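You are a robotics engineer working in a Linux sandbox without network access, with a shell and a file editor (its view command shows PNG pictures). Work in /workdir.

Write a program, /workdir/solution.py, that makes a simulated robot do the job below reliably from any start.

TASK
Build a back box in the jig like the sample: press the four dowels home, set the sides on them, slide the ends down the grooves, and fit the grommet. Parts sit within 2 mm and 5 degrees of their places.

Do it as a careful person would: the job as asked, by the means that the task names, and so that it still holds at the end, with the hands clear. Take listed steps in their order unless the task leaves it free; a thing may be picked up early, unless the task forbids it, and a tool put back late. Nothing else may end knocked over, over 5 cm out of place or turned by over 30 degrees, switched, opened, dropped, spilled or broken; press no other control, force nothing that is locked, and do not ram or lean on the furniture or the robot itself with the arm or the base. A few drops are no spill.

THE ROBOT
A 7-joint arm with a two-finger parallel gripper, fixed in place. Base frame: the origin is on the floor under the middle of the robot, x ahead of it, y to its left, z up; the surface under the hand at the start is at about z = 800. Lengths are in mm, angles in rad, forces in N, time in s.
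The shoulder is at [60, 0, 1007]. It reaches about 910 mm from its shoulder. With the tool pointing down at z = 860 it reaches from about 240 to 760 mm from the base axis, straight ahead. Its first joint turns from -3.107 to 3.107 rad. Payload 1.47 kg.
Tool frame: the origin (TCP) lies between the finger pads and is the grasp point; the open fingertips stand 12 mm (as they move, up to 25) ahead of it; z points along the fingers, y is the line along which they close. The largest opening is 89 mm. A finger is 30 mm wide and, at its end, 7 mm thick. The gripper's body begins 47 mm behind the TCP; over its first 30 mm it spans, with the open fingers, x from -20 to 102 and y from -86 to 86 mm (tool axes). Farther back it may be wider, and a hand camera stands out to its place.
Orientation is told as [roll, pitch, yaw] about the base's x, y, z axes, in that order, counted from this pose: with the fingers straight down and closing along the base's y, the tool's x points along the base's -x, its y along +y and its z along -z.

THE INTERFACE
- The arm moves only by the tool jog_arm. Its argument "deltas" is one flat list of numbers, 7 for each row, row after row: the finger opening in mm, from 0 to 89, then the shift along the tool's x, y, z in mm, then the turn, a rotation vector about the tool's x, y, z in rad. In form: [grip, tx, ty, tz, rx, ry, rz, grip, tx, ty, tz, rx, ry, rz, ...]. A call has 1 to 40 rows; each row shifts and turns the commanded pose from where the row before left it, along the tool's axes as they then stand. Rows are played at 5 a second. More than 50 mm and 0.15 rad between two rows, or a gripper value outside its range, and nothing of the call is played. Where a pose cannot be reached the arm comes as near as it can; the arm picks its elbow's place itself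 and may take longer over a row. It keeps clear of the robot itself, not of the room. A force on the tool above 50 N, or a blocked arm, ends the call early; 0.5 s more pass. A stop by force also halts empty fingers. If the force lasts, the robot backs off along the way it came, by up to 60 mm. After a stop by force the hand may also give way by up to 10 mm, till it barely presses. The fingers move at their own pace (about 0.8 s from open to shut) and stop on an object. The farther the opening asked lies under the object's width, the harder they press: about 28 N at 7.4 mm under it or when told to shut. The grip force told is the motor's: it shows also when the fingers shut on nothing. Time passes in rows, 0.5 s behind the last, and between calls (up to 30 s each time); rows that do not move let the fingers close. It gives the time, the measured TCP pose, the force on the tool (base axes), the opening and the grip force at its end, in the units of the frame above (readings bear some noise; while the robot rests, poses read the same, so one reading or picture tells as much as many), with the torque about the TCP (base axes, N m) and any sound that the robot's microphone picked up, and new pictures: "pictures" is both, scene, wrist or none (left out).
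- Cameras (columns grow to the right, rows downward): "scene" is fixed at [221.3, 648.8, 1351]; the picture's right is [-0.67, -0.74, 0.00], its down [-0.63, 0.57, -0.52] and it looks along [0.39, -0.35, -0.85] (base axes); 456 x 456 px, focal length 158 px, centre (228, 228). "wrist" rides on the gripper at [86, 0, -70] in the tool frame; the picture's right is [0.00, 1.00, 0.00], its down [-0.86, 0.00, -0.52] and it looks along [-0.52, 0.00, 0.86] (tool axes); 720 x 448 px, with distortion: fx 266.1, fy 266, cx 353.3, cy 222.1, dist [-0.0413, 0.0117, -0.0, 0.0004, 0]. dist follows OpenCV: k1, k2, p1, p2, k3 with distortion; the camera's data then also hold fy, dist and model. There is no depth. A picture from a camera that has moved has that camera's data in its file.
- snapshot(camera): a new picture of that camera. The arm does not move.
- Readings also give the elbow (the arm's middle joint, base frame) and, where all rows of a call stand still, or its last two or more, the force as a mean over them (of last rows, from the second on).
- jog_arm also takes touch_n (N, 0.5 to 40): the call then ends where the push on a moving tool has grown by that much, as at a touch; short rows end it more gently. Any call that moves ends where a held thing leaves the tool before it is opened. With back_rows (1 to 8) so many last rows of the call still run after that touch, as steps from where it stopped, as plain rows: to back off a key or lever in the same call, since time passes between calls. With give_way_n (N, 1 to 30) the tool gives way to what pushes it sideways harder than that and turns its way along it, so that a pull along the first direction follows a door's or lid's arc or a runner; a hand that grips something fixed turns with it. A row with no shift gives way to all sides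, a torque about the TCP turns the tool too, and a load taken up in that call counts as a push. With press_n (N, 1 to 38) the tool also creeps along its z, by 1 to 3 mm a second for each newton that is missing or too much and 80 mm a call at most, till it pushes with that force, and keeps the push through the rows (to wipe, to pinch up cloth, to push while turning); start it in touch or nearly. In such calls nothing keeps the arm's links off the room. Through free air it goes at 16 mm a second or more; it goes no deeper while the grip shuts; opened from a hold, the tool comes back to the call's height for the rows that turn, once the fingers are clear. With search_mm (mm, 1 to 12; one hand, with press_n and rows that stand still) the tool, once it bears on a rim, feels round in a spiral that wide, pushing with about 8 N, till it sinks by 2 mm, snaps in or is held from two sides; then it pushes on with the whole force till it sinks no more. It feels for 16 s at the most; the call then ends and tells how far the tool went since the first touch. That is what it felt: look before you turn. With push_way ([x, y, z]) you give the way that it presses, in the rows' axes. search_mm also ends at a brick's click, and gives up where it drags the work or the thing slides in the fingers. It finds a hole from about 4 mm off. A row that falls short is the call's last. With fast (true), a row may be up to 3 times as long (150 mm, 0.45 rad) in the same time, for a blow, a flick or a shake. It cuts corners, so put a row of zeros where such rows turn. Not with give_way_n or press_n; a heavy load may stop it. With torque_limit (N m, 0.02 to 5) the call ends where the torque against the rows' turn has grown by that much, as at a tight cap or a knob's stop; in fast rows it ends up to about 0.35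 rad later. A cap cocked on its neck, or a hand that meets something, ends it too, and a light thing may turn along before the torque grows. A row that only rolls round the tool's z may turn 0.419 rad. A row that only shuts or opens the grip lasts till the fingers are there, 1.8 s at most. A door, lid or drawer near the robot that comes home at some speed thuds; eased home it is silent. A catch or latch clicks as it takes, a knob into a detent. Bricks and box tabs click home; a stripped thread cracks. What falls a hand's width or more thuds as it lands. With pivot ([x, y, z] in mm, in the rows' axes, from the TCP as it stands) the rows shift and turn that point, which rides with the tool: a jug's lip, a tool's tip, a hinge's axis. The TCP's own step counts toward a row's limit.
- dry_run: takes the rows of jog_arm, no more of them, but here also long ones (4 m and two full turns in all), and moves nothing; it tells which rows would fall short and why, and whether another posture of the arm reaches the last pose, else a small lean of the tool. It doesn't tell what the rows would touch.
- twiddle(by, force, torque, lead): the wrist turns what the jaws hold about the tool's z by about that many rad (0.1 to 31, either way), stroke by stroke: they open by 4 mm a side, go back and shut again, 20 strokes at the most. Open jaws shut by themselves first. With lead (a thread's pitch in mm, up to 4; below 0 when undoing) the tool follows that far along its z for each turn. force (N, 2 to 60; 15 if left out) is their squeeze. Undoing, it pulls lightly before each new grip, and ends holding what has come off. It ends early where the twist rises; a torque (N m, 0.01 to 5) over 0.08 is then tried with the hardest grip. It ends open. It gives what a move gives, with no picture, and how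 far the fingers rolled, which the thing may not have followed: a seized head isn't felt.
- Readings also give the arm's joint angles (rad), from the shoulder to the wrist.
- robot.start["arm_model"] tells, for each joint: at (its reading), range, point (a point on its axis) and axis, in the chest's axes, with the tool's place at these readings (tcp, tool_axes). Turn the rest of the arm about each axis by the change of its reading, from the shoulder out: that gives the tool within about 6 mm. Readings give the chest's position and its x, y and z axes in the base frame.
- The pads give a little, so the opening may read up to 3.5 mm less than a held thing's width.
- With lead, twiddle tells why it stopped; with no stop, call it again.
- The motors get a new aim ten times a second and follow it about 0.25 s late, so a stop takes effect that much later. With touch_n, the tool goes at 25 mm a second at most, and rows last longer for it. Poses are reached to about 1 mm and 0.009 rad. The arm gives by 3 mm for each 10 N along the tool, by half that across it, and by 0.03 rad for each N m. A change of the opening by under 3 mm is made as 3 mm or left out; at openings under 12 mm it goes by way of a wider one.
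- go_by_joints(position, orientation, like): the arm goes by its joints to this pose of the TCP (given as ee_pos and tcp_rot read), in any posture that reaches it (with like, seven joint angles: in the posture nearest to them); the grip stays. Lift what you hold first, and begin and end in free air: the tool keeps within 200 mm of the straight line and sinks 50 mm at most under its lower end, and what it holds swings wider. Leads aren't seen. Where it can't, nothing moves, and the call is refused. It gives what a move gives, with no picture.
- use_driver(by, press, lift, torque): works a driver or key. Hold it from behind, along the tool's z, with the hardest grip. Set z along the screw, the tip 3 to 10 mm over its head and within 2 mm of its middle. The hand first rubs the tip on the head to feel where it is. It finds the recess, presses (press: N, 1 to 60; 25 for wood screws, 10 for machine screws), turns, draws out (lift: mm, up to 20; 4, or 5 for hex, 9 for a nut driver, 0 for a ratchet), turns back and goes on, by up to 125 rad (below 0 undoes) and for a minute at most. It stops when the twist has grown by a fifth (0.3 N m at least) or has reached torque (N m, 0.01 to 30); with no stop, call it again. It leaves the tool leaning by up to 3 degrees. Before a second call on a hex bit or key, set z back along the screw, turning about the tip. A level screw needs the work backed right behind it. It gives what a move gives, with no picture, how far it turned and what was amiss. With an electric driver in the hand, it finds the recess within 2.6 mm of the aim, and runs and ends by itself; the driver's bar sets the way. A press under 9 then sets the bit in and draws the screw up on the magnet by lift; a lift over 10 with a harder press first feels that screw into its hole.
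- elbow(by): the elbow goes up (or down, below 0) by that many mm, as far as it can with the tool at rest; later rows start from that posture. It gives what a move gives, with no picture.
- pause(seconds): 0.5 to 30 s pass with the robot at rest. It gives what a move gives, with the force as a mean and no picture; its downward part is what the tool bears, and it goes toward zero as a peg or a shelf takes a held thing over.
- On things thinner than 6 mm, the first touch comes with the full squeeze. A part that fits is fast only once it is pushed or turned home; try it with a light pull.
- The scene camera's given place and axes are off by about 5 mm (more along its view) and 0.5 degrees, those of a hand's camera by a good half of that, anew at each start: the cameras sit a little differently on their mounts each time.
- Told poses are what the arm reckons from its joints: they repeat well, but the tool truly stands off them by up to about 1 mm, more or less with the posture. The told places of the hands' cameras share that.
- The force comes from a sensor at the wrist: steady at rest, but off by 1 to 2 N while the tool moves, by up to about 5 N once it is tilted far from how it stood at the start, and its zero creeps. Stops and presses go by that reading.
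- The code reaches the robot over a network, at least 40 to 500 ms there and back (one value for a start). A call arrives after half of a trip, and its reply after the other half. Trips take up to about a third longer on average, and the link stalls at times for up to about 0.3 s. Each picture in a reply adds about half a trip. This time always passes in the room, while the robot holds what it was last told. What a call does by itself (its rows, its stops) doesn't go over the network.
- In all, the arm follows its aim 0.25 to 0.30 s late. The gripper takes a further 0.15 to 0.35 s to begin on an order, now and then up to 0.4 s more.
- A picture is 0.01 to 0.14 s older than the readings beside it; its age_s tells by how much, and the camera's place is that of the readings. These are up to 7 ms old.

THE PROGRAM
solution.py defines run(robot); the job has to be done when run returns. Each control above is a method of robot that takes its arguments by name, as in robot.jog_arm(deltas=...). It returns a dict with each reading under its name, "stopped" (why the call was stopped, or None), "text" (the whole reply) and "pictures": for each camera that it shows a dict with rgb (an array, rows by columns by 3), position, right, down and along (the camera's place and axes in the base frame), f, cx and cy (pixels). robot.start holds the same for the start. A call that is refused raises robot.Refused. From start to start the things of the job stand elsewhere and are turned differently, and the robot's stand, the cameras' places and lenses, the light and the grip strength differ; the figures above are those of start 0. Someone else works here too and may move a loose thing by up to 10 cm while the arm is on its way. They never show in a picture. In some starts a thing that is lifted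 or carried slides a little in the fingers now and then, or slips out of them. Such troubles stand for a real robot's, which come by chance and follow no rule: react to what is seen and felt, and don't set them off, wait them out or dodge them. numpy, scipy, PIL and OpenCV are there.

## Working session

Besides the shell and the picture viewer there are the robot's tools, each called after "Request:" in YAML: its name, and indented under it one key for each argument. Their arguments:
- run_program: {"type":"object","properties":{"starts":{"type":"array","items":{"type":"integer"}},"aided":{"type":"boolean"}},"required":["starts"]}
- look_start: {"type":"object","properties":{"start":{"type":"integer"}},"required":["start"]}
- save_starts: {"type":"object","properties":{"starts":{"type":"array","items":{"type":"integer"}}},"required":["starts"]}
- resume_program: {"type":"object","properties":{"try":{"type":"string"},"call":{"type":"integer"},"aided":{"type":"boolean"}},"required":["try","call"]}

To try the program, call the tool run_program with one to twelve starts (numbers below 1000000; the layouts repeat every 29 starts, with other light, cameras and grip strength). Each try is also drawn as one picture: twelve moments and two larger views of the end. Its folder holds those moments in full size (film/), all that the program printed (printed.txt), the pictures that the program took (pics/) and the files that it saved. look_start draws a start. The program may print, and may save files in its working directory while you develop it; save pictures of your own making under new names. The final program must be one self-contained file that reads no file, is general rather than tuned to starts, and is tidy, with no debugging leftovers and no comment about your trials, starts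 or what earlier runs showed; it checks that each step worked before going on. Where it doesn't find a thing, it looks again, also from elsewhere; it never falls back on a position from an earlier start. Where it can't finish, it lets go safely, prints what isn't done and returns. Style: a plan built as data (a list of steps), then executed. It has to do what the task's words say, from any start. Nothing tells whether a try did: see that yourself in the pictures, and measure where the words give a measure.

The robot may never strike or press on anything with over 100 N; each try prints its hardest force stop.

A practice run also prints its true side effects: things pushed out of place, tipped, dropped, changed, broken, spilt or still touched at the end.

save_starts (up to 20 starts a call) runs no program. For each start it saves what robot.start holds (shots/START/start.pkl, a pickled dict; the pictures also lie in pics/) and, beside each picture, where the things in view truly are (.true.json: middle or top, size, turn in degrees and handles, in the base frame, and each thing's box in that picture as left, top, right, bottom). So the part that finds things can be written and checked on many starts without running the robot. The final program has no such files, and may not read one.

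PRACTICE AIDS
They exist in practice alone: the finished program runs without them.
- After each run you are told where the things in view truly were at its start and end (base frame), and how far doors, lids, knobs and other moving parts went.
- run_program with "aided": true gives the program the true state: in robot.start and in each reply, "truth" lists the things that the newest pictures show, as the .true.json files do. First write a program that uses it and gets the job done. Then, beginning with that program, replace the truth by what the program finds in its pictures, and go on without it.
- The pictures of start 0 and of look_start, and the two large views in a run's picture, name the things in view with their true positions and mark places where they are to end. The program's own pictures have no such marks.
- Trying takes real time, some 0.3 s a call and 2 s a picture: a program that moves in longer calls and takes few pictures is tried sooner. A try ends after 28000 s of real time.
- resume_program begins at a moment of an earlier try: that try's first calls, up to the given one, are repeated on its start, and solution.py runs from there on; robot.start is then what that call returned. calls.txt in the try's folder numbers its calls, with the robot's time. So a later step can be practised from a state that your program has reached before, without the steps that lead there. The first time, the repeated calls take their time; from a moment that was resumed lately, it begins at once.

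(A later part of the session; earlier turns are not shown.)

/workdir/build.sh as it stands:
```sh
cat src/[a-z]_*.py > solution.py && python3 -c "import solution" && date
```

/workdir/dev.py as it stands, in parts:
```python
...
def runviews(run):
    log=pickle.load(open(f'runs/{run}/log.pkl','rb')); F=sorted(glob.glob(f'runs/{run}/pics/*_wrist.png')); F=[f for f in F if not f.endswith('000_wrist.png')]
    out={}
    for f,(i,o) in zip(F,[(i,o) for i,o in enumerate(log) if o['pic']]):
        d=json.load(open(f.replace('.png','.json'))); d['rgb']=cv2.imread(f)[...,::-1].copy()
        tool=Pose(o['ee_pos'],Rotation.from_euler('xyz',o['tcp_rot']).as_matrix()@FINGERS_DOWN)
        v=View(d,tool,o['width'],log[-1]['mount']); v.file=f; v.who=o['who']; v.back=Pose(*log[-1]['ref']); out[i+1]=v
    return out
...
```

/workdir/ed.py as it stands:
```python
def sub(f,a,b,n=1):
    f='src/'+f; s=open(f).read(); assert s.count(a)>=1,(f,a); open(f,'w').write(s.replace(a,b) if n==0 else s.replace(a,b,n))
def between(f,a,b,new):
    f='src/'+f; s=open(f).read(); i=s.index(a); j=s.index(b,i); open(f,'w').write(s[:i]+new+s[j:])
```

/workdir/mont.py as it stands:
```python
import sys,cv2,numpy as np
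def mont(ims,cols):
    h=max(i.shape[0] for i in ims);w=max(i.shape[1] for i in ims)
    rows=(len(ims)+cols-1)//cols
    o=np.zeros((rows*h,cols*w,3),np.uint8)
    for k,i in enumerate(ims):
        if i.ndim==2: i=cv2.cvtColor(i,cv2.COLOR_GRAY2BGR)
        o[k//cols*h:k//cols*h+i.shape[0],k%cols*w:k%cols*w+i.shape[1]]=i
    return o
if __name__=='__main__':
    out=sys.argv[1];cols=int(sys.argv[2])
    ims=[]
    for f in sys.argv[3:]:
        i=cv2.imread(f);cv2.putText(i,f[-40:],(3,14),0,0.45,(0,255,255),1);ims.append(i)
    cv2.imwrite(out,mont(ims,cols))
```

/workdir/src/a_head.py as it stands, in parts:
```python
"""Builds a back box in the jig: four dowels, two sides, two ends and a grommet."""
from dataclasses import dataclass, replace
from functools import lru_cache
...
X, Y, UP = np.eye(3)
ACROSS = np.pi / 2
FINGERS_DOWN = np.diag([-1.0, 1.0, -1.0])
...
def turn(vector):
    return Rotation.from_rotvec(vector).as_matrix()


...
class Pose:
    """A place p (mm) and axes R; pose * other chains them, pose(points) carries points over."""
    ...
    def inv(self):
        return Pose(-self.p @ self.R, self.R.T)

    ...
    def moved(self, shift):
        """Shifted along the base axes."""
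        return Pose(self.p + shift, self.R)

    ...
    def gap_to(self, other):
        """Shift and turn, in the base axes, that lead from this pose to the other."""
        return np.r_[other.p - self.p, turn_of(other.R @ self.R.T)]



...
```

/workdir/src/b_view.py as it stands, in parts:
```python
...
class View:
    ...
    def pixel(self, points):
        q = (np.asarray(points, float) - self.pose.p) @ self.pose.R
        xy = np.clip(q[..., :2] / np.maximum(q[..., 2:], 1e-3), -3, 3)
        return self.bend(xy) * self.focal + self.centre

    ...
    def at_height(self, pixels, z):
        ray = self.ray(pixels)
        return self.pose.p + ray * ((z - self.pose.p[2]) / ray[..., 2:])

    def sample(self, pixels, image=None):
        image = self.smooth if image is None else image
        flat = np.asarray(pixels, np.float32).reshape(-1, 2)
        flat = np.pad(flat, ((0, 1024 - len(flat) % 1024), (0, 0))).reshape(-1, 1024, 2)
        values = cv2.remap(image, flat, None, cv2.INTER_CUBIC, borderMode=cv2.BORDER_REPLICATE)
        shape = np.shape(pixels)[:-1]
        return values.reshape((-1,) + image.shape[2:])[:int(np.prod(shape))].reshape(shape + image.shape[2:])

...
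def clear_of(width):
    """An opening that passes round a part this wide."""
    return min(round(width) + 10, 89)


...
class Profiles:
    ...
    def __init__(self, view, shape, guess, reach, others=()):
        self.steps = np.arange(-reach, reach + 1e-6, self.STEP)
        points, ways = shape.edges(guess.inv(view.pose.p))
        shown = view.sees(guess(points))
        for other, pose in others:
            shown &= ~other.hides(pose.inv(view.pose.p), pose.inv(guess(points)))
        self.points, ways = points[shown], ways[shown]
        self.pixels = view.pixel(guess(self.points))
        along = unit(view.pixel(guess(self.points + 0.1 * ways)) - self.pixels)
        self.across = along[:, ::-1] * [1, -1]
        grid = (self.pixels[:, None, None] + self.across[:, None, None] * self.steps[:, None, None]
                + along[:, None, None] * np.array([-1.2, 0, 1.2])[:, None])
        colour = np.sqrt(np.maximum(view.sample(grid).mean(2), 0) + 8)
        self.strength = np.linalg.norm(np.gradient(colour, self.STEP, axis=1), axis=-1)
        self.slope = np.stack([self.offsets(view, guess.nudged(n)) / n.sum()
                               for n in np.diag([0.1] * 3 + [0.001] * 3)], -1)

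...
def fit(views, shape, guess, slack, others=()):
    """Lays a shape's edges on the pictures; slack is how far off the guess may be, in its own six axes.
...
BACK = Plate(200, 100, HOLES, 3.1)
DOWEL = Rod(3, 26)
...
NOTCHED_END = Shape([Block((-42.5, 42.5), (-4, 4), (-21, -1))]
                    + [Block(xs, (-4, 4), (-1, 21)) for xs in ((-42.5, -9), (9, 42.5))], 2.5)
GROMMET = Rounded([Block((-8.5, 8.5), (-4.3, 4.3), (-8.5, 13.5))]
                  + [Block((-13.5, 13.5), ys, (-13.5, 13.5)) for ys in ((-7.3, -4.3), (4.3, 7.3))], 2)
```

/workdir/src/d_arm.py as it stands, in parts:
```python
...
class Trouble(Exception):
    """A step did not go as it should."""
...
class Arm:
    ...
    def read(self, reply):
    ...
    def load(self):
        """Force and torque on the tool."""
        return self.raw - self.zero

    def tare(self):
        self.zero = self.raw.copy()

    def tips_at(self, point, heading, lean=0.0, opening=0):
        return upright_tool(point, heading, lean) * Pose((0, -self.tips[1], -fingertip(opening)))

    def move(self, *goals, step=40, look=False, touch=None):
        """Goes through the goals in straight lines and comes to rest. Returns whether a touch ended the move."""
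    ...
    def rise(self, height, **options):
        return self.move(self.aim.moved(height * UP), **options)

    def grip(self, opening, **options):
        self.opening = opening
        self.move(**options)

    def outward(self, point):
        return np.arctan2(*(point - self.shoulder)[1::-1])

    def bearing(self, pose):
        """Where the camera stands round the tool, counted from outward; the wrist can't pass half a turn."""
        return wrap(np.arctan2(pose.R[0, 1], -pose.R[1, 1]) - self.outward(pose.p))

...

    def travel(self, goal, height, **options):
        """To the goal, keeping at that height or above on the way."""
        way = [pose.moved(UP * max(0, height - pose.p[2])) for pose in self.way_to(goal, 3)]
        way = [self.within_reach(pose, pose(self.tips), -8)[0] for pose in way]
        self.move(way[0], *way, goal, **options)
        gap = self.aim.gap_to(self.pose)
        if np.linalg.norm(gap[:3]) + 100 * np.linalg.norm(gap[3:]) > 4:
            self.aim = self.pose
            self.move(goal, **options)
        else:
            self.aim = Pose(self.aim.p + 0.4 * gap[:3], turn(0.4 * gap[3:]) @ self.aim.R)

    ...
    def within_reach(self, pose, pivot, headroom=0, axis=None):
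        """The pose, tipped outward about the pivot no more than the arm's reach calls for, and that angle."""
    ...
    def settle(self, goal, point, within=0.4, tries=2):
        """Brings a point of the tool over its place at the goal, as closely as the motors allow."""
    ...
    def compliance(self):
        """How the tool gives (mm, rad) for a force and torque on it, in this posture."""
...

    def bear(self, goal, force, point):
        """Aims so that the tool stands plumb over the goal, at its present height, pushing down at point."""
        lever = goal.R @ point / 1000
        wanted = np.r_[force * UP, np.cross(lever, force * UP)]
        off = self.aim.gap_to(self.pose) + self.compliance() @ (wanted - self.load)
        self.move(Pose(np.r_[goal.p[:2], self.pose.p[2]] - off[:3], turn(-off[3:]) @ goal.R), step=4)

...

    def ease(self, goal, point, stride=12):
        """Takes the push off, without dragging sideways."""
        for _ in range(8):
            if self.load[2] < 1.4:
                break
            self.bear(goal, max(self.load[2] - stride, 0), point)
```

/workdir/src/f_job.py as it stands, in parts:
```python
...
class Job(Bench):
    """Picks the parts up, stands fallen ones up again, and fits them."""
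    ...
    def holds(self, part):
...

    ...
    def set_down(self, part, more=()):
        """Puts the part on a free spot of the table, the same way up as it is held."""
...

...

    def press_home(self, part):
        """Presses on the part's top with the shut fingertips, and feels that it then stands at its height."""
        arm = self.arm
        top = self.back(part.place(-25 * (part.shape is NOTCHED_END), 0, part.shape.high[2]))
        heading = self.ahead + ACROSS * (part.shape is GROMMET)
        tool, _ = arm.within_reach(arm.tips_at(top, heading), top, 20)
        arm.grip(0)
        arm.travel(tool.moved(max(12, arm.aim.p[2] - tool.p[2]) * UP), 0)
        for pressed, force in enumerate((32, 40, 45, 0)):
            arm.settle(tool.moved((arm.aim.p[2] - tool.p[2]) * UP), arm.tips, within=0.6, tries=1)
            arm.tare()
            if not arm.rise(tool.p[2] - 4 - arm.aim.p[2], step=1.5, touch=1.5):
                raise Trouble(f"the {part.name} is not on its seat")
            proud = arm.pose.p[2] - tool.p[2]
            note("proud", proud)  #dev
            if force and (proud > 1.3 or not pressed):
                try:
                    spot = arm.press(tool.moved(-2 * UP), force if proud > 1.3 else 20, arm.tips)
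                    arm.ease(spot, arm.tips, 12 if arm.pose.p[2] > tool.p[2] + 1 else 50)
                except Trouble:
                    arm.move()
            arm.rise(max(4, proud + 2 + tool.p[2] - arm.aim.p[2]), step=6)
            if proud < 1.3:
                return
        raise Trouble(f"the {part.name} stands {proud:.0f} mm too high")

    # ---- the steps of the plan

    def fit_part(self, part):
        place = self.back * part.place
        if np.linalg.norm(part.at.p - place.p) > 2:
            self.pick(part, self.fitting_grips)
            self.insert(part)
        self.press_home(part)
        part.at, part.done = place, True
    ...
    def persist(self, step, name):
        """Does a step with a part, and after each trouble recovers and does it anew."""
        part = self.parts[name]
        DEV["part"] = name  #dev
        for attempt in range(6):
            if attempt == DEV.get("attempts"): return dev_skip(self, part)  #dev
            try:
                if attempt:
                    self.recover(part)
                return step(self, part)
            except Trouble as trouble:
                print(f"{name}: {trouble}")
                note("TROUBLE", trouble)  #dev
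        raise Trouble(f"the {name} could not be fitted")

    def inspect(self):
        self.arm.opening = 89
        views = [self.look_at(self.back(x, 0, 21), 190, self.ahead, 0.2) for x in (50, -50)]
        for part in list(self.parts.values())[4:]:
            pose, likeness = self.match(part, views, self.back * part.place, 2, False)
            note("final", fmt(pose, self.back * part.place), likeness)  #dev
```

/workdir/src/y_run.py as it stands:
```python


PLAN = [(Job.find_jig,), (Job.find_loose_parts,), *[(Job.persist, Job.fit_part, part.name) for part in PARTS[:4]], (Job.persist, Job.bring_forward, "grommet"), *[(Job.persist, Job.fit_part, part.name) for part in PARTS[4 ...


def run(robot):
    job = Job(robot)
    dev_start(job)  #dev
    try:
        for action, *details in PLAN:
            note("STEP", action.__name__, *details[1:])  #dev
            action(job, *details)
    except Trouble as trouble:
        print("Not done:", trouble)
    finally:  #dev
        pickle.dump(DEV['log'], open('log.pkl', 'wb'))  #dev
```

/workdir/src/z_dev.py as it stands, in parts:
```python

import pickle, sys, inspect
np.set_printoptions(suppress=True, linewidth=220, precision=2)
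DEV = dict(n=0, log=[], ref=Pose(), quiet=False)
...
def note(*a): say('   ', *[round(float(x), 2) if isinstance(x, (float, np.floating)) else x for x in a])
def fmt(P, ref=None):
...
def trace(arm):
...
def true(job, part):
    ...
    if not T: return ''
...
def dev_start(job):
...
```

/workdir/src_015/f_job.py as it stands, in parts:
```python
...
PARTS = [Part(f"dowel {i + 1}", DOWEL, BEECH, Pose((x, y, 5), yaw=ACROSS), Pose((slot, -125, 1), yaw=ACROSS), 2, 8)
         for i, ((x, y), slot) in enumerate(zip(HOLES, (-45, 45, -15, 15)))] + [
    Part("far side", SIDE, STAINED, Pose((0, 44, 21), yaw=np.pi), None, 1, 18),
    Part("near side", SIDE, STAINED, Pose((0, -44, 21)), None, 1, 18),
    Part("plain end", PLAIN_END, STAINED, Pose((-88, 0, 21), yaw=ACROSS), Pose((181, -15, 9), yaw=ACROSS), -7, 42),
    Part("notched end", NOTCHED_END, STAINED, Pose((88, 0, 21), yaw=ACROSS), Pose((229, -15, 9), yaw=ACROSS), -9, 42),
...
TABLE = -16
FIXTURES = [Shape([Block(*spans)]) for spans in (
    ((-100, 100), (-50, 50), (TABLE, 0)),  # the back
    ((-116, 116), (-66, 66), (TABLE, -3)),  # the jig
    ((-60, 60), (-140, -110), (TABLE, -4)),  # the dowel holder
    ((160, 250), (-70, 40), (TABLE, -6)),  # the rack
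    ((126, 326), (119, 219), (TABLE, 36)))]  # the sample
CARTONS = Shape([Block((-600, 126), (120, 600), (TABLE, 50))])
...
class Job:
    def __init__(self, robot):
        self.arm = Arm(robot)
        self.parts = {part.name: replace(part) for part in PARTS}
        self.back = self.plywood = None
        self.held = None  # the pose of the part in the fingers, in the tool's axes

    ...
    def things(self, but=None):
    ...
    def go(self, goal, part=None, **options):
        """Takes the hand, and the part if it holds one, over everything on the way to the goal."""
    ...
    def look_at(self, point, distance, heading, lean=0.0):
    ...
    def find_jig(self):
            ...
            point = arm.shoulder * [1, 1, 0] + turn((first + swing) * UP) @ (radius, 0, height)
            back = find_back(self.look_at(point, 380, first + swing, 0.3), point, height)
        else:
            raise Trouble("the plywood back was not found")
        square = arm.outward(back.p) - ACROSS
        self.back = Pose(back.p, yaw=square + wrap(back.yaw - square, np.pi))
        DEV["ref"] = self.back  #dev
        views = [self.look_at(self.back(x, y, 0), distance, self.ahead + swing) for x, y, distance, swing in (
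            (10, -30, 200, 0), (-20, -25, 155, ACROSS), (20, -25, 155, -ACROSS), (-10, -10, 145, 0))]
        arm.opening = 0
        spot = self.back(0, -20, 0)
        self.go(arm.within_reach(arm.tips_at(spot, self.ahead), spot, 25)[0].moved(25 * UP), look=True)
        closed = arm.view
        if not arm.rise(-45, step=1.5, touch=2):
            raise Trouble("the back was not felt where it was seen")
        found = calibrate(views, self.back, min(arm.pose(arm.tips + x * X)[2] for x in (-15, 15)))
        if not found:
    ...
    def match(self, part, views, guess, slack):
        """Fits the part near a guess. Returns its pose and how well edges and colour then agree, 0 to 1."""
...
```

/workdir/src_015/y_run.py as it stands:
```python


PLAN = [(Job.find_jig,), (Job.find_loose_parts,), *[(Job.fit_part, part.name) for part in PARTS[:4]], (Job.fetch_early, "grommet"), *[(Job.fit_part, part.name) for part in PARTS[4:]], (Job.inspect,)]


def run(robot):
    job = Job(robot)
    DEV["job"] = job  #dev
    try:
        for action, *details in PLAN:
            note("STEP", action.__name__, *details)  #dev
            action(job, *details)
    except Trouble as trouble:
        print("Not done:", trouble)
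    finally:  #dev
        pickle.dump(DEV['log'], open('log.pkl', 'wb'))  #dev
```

```bash
cd /workdir && cp -r src src_016 && python3 - <<'E'
from ed import *
# calibration baseline
sub('e_bench.py','(10, -30, 200, 0), (-20, -25, 155, ACROSS), (20, -25, 155, -ACROSS), (-10, -10, 145, 0))]',
 '(-90, -30, 190, 0), (-20, -25, 155, ACROSS), (-10, -10, 145, 0), (20, -25, 155, -ACROSS), (90, -30, 190, 0))]')
# press with a slant
between('d_arm.py','    def bear(','    def ease(','''    def bear(self, goal, force, point, way=UP):
        """Aims so that the tool stands plumb over the goal, at its present height, and bears that force at point."""
        wanted = force * np.r_[way, np.cross(goal.R @ point / 1000, way)]
        off = self.aim.gap_to(self.pose) + self.compliance() @ (wanted - self.load)
        self.move(Pose(np.r_[goal.p[:2], self.pose.p[2]] - off[:3], turn(-off[3:]) @ goal.R), step=4)

    def press(self, goal, force, point, way=UP):
        """Pushes straight down, harder and harder, until the force or the goal is reached or something snaps."""
        for _ in range(20):
            self.bear(goal, min(max(self.load[2], 0) + 5, force + 1), point, way)
            if np.linalg.norm(self.load[:3] - self.load[2] * way) > 1.5:
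                goal = Pose((*self.pose.p[:2], goal.p[2]), goal.R)
            if self.snapped or self.load[2] > force - 1.5 or self.pose.p[2] < goal.p[2]:
                break
        return goal

''')
sub('d_arm.py','''    def travel(self, goal, height, **options):
        """To the goal, keeping at that height or above on the way."""
''','''    def unwind(self):
        """Takes the arm out of a posture with the elbow bent backward or the wrist turned over."""
        _, _, _, elbow, forearm, _, _ = self.reply["joint angles"]
        if elbow > 0.42 and (abs(forearm) < 2.2 or self.pose.R[2, 2] > -0.85):
            return
        goal = self.within_reach(self.pose, self.pose(self.tips), 100)[0].moved(60 * UP)
        with suppress(Trouble):
            self.move(goal, step=14)
        try:
            self.read(self.robot.go_by_joints(
                position=goal.p.tolist(), orientation=Rotation.from_matrix(goal.R @ FINGERS_DOWN).as_euler("xyz").tolist(),
                like=[float(self.outward(goal.p)), 0.8, 0.0, 1.1, 0.0, 1.3, float(-self.bearing(goal))]))
        except self.robot.Refused as refusal:
            note("REFUSED", refusal)  #dev
            raise Trouble(str(refusal))
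        self.aim = self.pose
        trace(self); note("UNWOUND", elbow, forearm, self.reply["joint angles"], self.reply["text"][:200])  #dev

    def travel(self, goal, height, **options):
        """To the goal, keeping at that height or above on the way."""
        self.unwind()
''')
sub('a_head.py','from dataclasses','from contextlib import suppress\nfrom dataclasses')
between('f_job.py','    def press_home(','    # ---- the steps of the plan','''    def feel_top(self, part, tool):
        """Lowers the shut fingertips onto the part. Returns how much too high it stands."""
        arm = self.arm
        arm.settle(tool.moved((arm.aim.p[2] - tool.p[2]) * UP), arm.tips, within=0.6, tries=1)
        arm.tare()
        if not arm.rise(tool.p[2] - 4 - arm.aim.p[2], step=1.5, touch=1.5):
            raise Trouble(f"the {part.name} is not on its seat")
        note("proud", arm.pose.p[2] - tool.p[2])  #dev
        return arm.pose.p[2] - tool.p[2]

    def press_home(self, part):
        """Presses on the part's top with the shut fingertips, and feels that it then stands at its height."""
        arm, dowel = self.arm, part.shape is DOWEL
        top = self.back(part.place(-25 * (part.shape is NOTCHED_END), 0, part.shape.high[2]))
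        heading = self.ahead + ACROSS * (part.shape is GROMMET)
        tool, lean = arm.within_reach(arm.tips_at(top, heading), top, 20)
        arm.grip(0)
        arm.travel(tool.moved(np.clip(arm.aim.p[2] - tool.p[2], 12, 24) * UP), 0)
        # Leaning fingertips bear on a dowel's rim, so the push has to run from there to its foot.
        way = UP - dowel * min(1.5 * lean, 0.12) * turn(arm.outward(top) * UP) @ X
        proud = self.feel_top(part, tool)
        for force, sway in ((32, 0 * Y), (34, Y), (34, X), (38, -Y), (42, -X)):  # swaying frees a cocked dowel
            spot = Pose((*arm.pose.p[:2], tool.p[2] - 2), tool.R).moved(dowel * 1.7 * self.back.R @ sway)
            try:
                spot = arm.press(spot, force if proud > 1.3 else 20, arm.tips, way)
                arm.ease(spot, arm.tips, 12 if arm.pose.p[2] > tool.p[2] + 1 else 50)
            except Trouble:
                arm.move()
            arm.rise(max(4, proud + 2 + tool.p[2] - arm.aim.p[2]), step=6)
            if proud < 1.3 or (proud := self.feel_top(part, tool)) < 1.3:
                arm.rise(6, step=6)
                return
        raise Trouble(f"the {part.name} stands {proud:.0f} mm too high")

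''')
sub('b_view.py','''        self.slope = np.stack([self.offsets''','''        for other, pose in others:
            if isinstance(shape, Rod) and other is BACK:  # its strong outline would outweigh a dowel's faint one
                beyond = (np.abs(pose.inv(view.at_height(grid[:, :, 1], pose.p[2]))) - BACK.high)[..., :2].max(-1)
                self.strength = np.where(np.abs(beyond) < 1.3, self.strength.clip(max=0.11), self.strength)
        self.slope = np.stack([self.offsets''')
sub('e_bench.py','''    ((-100, 100), (-50, 50), (TABLE, 0)),  # the back
''','')
sub('e_bench.py','''(TABLE, 36)))]  # the sample''','''(TABLE, 36)))] + [BACK]  # the sample''')
E
sh build.sh; cat > off.py <<'E'
"""offline replay helpers"""
from dev import *
import warnings; warnings.simplefilter('ignore')
class FakeArm: pass
def job_at(run,k,L=None):
    L=L or pickle.load(open(f'runs/{run}/log.pkl','rb')); o=L[k-1]; j=Job.__new__(Job); s=o['job']
    j.parts={p.name:replace(p) for p in PARTS}; j.back=Pose(*o['ref']); DEV['ref']=j.back; j.plywood=np.array(s['plywood']); j.held=s['held'] and Pose(*s['held'])
    for n,(P,d) in s['parts'].items(): j.parts[n].at=P and Pose(*P); j.parts[n].done=d
    j.arm=FakeArm(); j.arm.reply=o
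    return j,j.parts.get(s['part'])
import dev
def quiet(q=True): dev.say=(lambda *a:None) if q else print
quiet()
E
cat > t12.py <<'E'
from off import *
for run,ks,x in (('016_start6',(78,84),-62),('016_start22',(119,122,220,223),62),('016_start21',(81,),-62)):
    V=runviews(run)
    for k in ks:
        j,p=job_at(run,k); views=[V[k+i] for i in range(3)]
        P,l=j.match(p,views,j.back*Pose((x,44,12),yaw=ACROSS),5,False); print(run,k,fmt(P),round(l,2))
E
python3 t12.py
```

```text
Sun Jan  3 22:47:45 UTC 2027
016_start6 78 [-63.59  44.49  11.47] rpy [ 0.62  1.59 90.  ] 0.73
016_start6 84 [-63.74  44.13  10.25] rpy [ 3.12  4.08 90.1 ] 0.76
016_start22 119 [61.89 43.52  8.53] rpy [-1.39 -1.89 90.02] 0.7
016_start22 122 [61.91 43.74  8.21] rpy [-1.98 -1.25 90.01] 0.89
016_start22 220 [61.14 43.06  9.19] rpy [-2.82 -2.13 90.08] 0.68
016_start22 223 [61.17 43.58  8.46] rpy [ 0.71 -1.81 89.98] 0.83
016_start21 81 [-61.05  44.37   8.04] rpy [-2.35 -3.35 90.05] 0.63
```

```bash
cd /workdir && python3 - <<'E'
from ed import *
s=open('src/f_job.py').read(); i=s.index('    def inspect(self):')
open('src/f_job.py','w').write(s[:i]+'''    def inspect(self):
        """Looks the box over, and sees again to any part that does not seem to sit in its place."""
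        self.arm.opening = 89
        views = [self.look_at(self.back(x, 0, 21), 190, self.ahead, 0.2) for x in (50, -50)]
        for part in self.parts.values():
            if part.shape is not DOWEL:
                pose, share = fit(views, part.shape, part.at, (2, 2, 2, 0.03, 0.03, 0.03), self.things(part))
                gap = part.at.gap_to(pose)
                note("final", fmt(pose, part.at), share)  #dev
                if share < 0.55 or np.linalg.norm(gap[:3]) > 2 or np.linalg.norm(gap[3:]) > np.radians(5):
                    part.done = False
                    self.persist(Job.fit_part, part.name)

    def stand_clear(self):
        """Puts down whatever is still held and takes the hand up and away from the work."""
        arm = self.arm
        with suppress(Trouble):
            if self.in_work and self.holds(self.in_work):
                arm.rise(25, step=5)
                self.set_down(self.in_work)
        with suppress(Trouble):
            arm.grip(clear_of(arm.width))
            if self.back:
                self.go(arm.tips_at(self.back(0, -130, 150), self.ahead))
''')
sub('f_job.py','''        part = self.parts[name]
''','''        part = self.in_work = self.parts[name]
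''')
sub('e_bench.py','self.back = self.plywood = None','self.back = self.plywood = self.in_work = None')
sub('f_job.py','''        arm.grip(0)
        arm.travel(tool.moved(np.clip(arm.aim.p[2] - tool.p[2], 12, 24) * UP), 0)
''','''        arm.grip(0)
        arm.travel(tool.moved(np.clip(arm.aim.p[2] - tool.p[2], 12, 24) * UP), 0)
''')
open('src/y_run.py','w').write('''

# ---------------------------------------------------------------- the plan

PLAN = [
    (Job.find_jig,),
    (Job.find_loose_parts,),
    (Job.persist, Job.fit_part, "dowel 1"),
    (Job.persist, Job.fit_part, "dowel 2"),
    (Job.persist, Job.fit_part, "dowel 3"),
    (Job.persist, Job.fit_part, "dowel 4"),
    (Job.persist, Job.bring_forward, "grommet"),
    (Job.persist, Job.fit_part, "far side"),
    (Job.persist, Job.fit_part, "near side"),
    (Job.persist, Job.fit_part, "plain end"),
    (Job.persist, Job.fit_part, "notched end"),
    (Job.persist, Job.fit_part, "grommet"),
    (Job.inspect,),
]


def run(robot):
    job = Job(robot)
    dev_start(job)  #dev
    try:
        for step, *details in PLAN:
            note("STEP", step.__name__, *details[1:])  #dev
            step(job, *details)
    except Trouble as trouble:
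        print("Stopped:", trouble)
    finally:  #dev
        pickle.dump(DEV['log'], open('log.pkl', 'wb'))  #dev
    job.stand_clear()
    missing = [part.name for part in job.parts.values() if not part.done]
    print("Not fitted: " + ", ".join(missing) if missing else "The box is built.")
''')
sub('z_dev.py','import pickle, sys, inspect','import pickle, sys, inspect, warnings\nwarnings.filterwarnings("ignore", "Gimbal")')
E
sh build.sh; grep -h final runs/016_start{0,1,10,11,16,20,21,22,27,28}/trace.txt | sed -E 's/[][]/ /g' | awk '{printf "%.1f/%.1f ", sqrt($2*$2+$3*$3+$4*$4), sqrt($6*$6+$7*$7+$8*$8); if (NR%5==0) print ""}'; python3 - <<'E'
import json,glob
d=json.load(open(glob.glob('/workdir/shots/3/pics/*scene.true.json')[0])); print(type(d), d.keys() if isinstance(d,dict) else ''); T=d['things'] if isinstance(d,dict) else d
print([t for t in T if 'sample' in t['name'] or 'notch' in t['name']])
E
```

```text
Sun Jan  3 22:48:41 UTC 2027
0.3/0.7 0.3/0.6 0.9/0.8 1.6/3.2 1.2/1.3 
0.6/1.7 0.6/0.3 0.1/0.5 0.7/0.3 0.5/1.4 
1.6/2.8 0.7/0.4 0.2/0.6 1.1/0.3 1.6/1.0 
0.8/1.3 0.5/0.1 1.5/1.9 1.1/3.1 0.8/0.3 
0.7/0.2 0.5/0.4 0.4/0.7 1.1/0.6 1.1/0.9 
0.4/1.1 0.4/0.6 0.8/0.4 1.1/0.5 1.4/1.3 
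1.6/2.7 0.6/0.7 1.2/1.0 1.2/3.1 1.0/0.7 
1.3/2.3 0.6/0.6 0.5/0.3 1.4/0.9 1.2/2.2 
0.3/0.3 0.6/0.7 1.0/0.8 0.8/0.4 0.8/0.8 
0.4/0.8 0.3/0.5 0.8/0.7 1.1/0.4 1.2/0.7 
<class 'dict'> dict_keys(['time_s', 'things'])
[{'name': 'notched end', 'centre': [699.0, 306.0, 825.0], 'size': [8.0, 85.0, 42.0], 'yaw': -49.0, 'tilt': 0, 'foot_top_z': [804.0, 846.0], 'box': [226, 202, 243, 212]}]
```

```bash
cd /workdir && cat > t11.py <<'E'
from dev import *
ims=[]
for r in sorted(glob.glob('runs/016_*'))+[f'runs/015_start{k}' for k in (5,7,8,18)]:
    V=runviews(r[5:]); v=[v for k,v in V.items() if k>7][3]
    g=np.stack(np.meshgrid(np.arange(100,360,1.),np.arange(240,100,-1.),[30]),-1)[:,:,0]
    im=v.sample(v.pixel(v.back(g))).clip(0,255); ims.append((255*(im/im.max())**.7).astype(np.uint8)[...,::-1])
cv2.imwrite('v/a.png',mont(ims,4))
E
python3 t11.py
```

```text
(no output)
```

View /workdir/v/a.png

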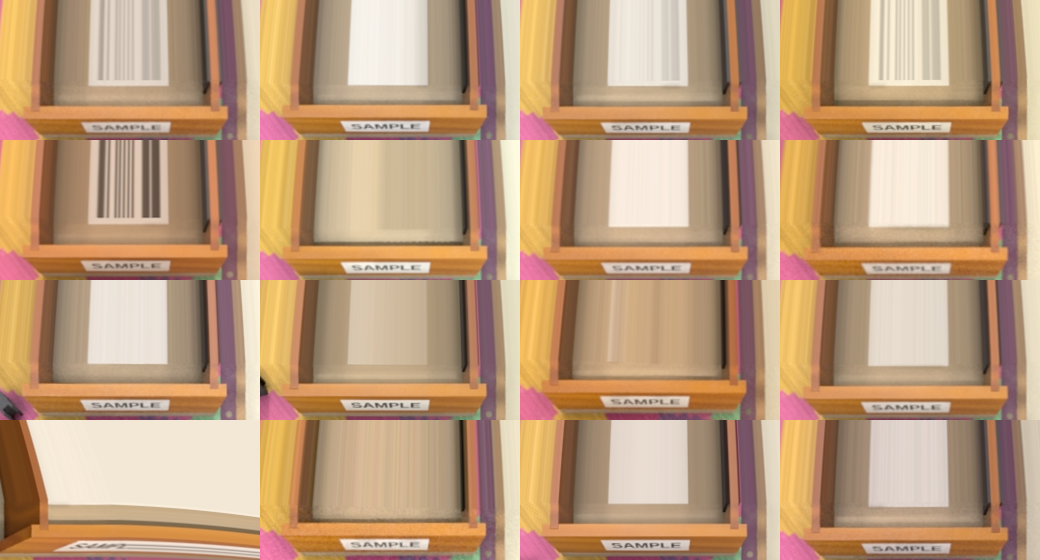

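```bash
cd /workdir && sed -i '/^DROPS = lambda rng: \[\]/d; s/^#DROPS/DROPS/' src/z_dev.py && sh build.sh && tail -3 solution.py | cut -c1-100
```

```text
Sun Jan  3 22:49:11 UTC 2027
    job.arm.grip(clear_of(job.arm.width)); job.arm.rise(40); job.held = None; note('SKIP')
DROPS = lambda rng: [f'dowel {rng.integers(1, 3)}', f'dowel {rng.integers(3, 5)}', ('far side', 'nea
ATTEMPTS = 4
```

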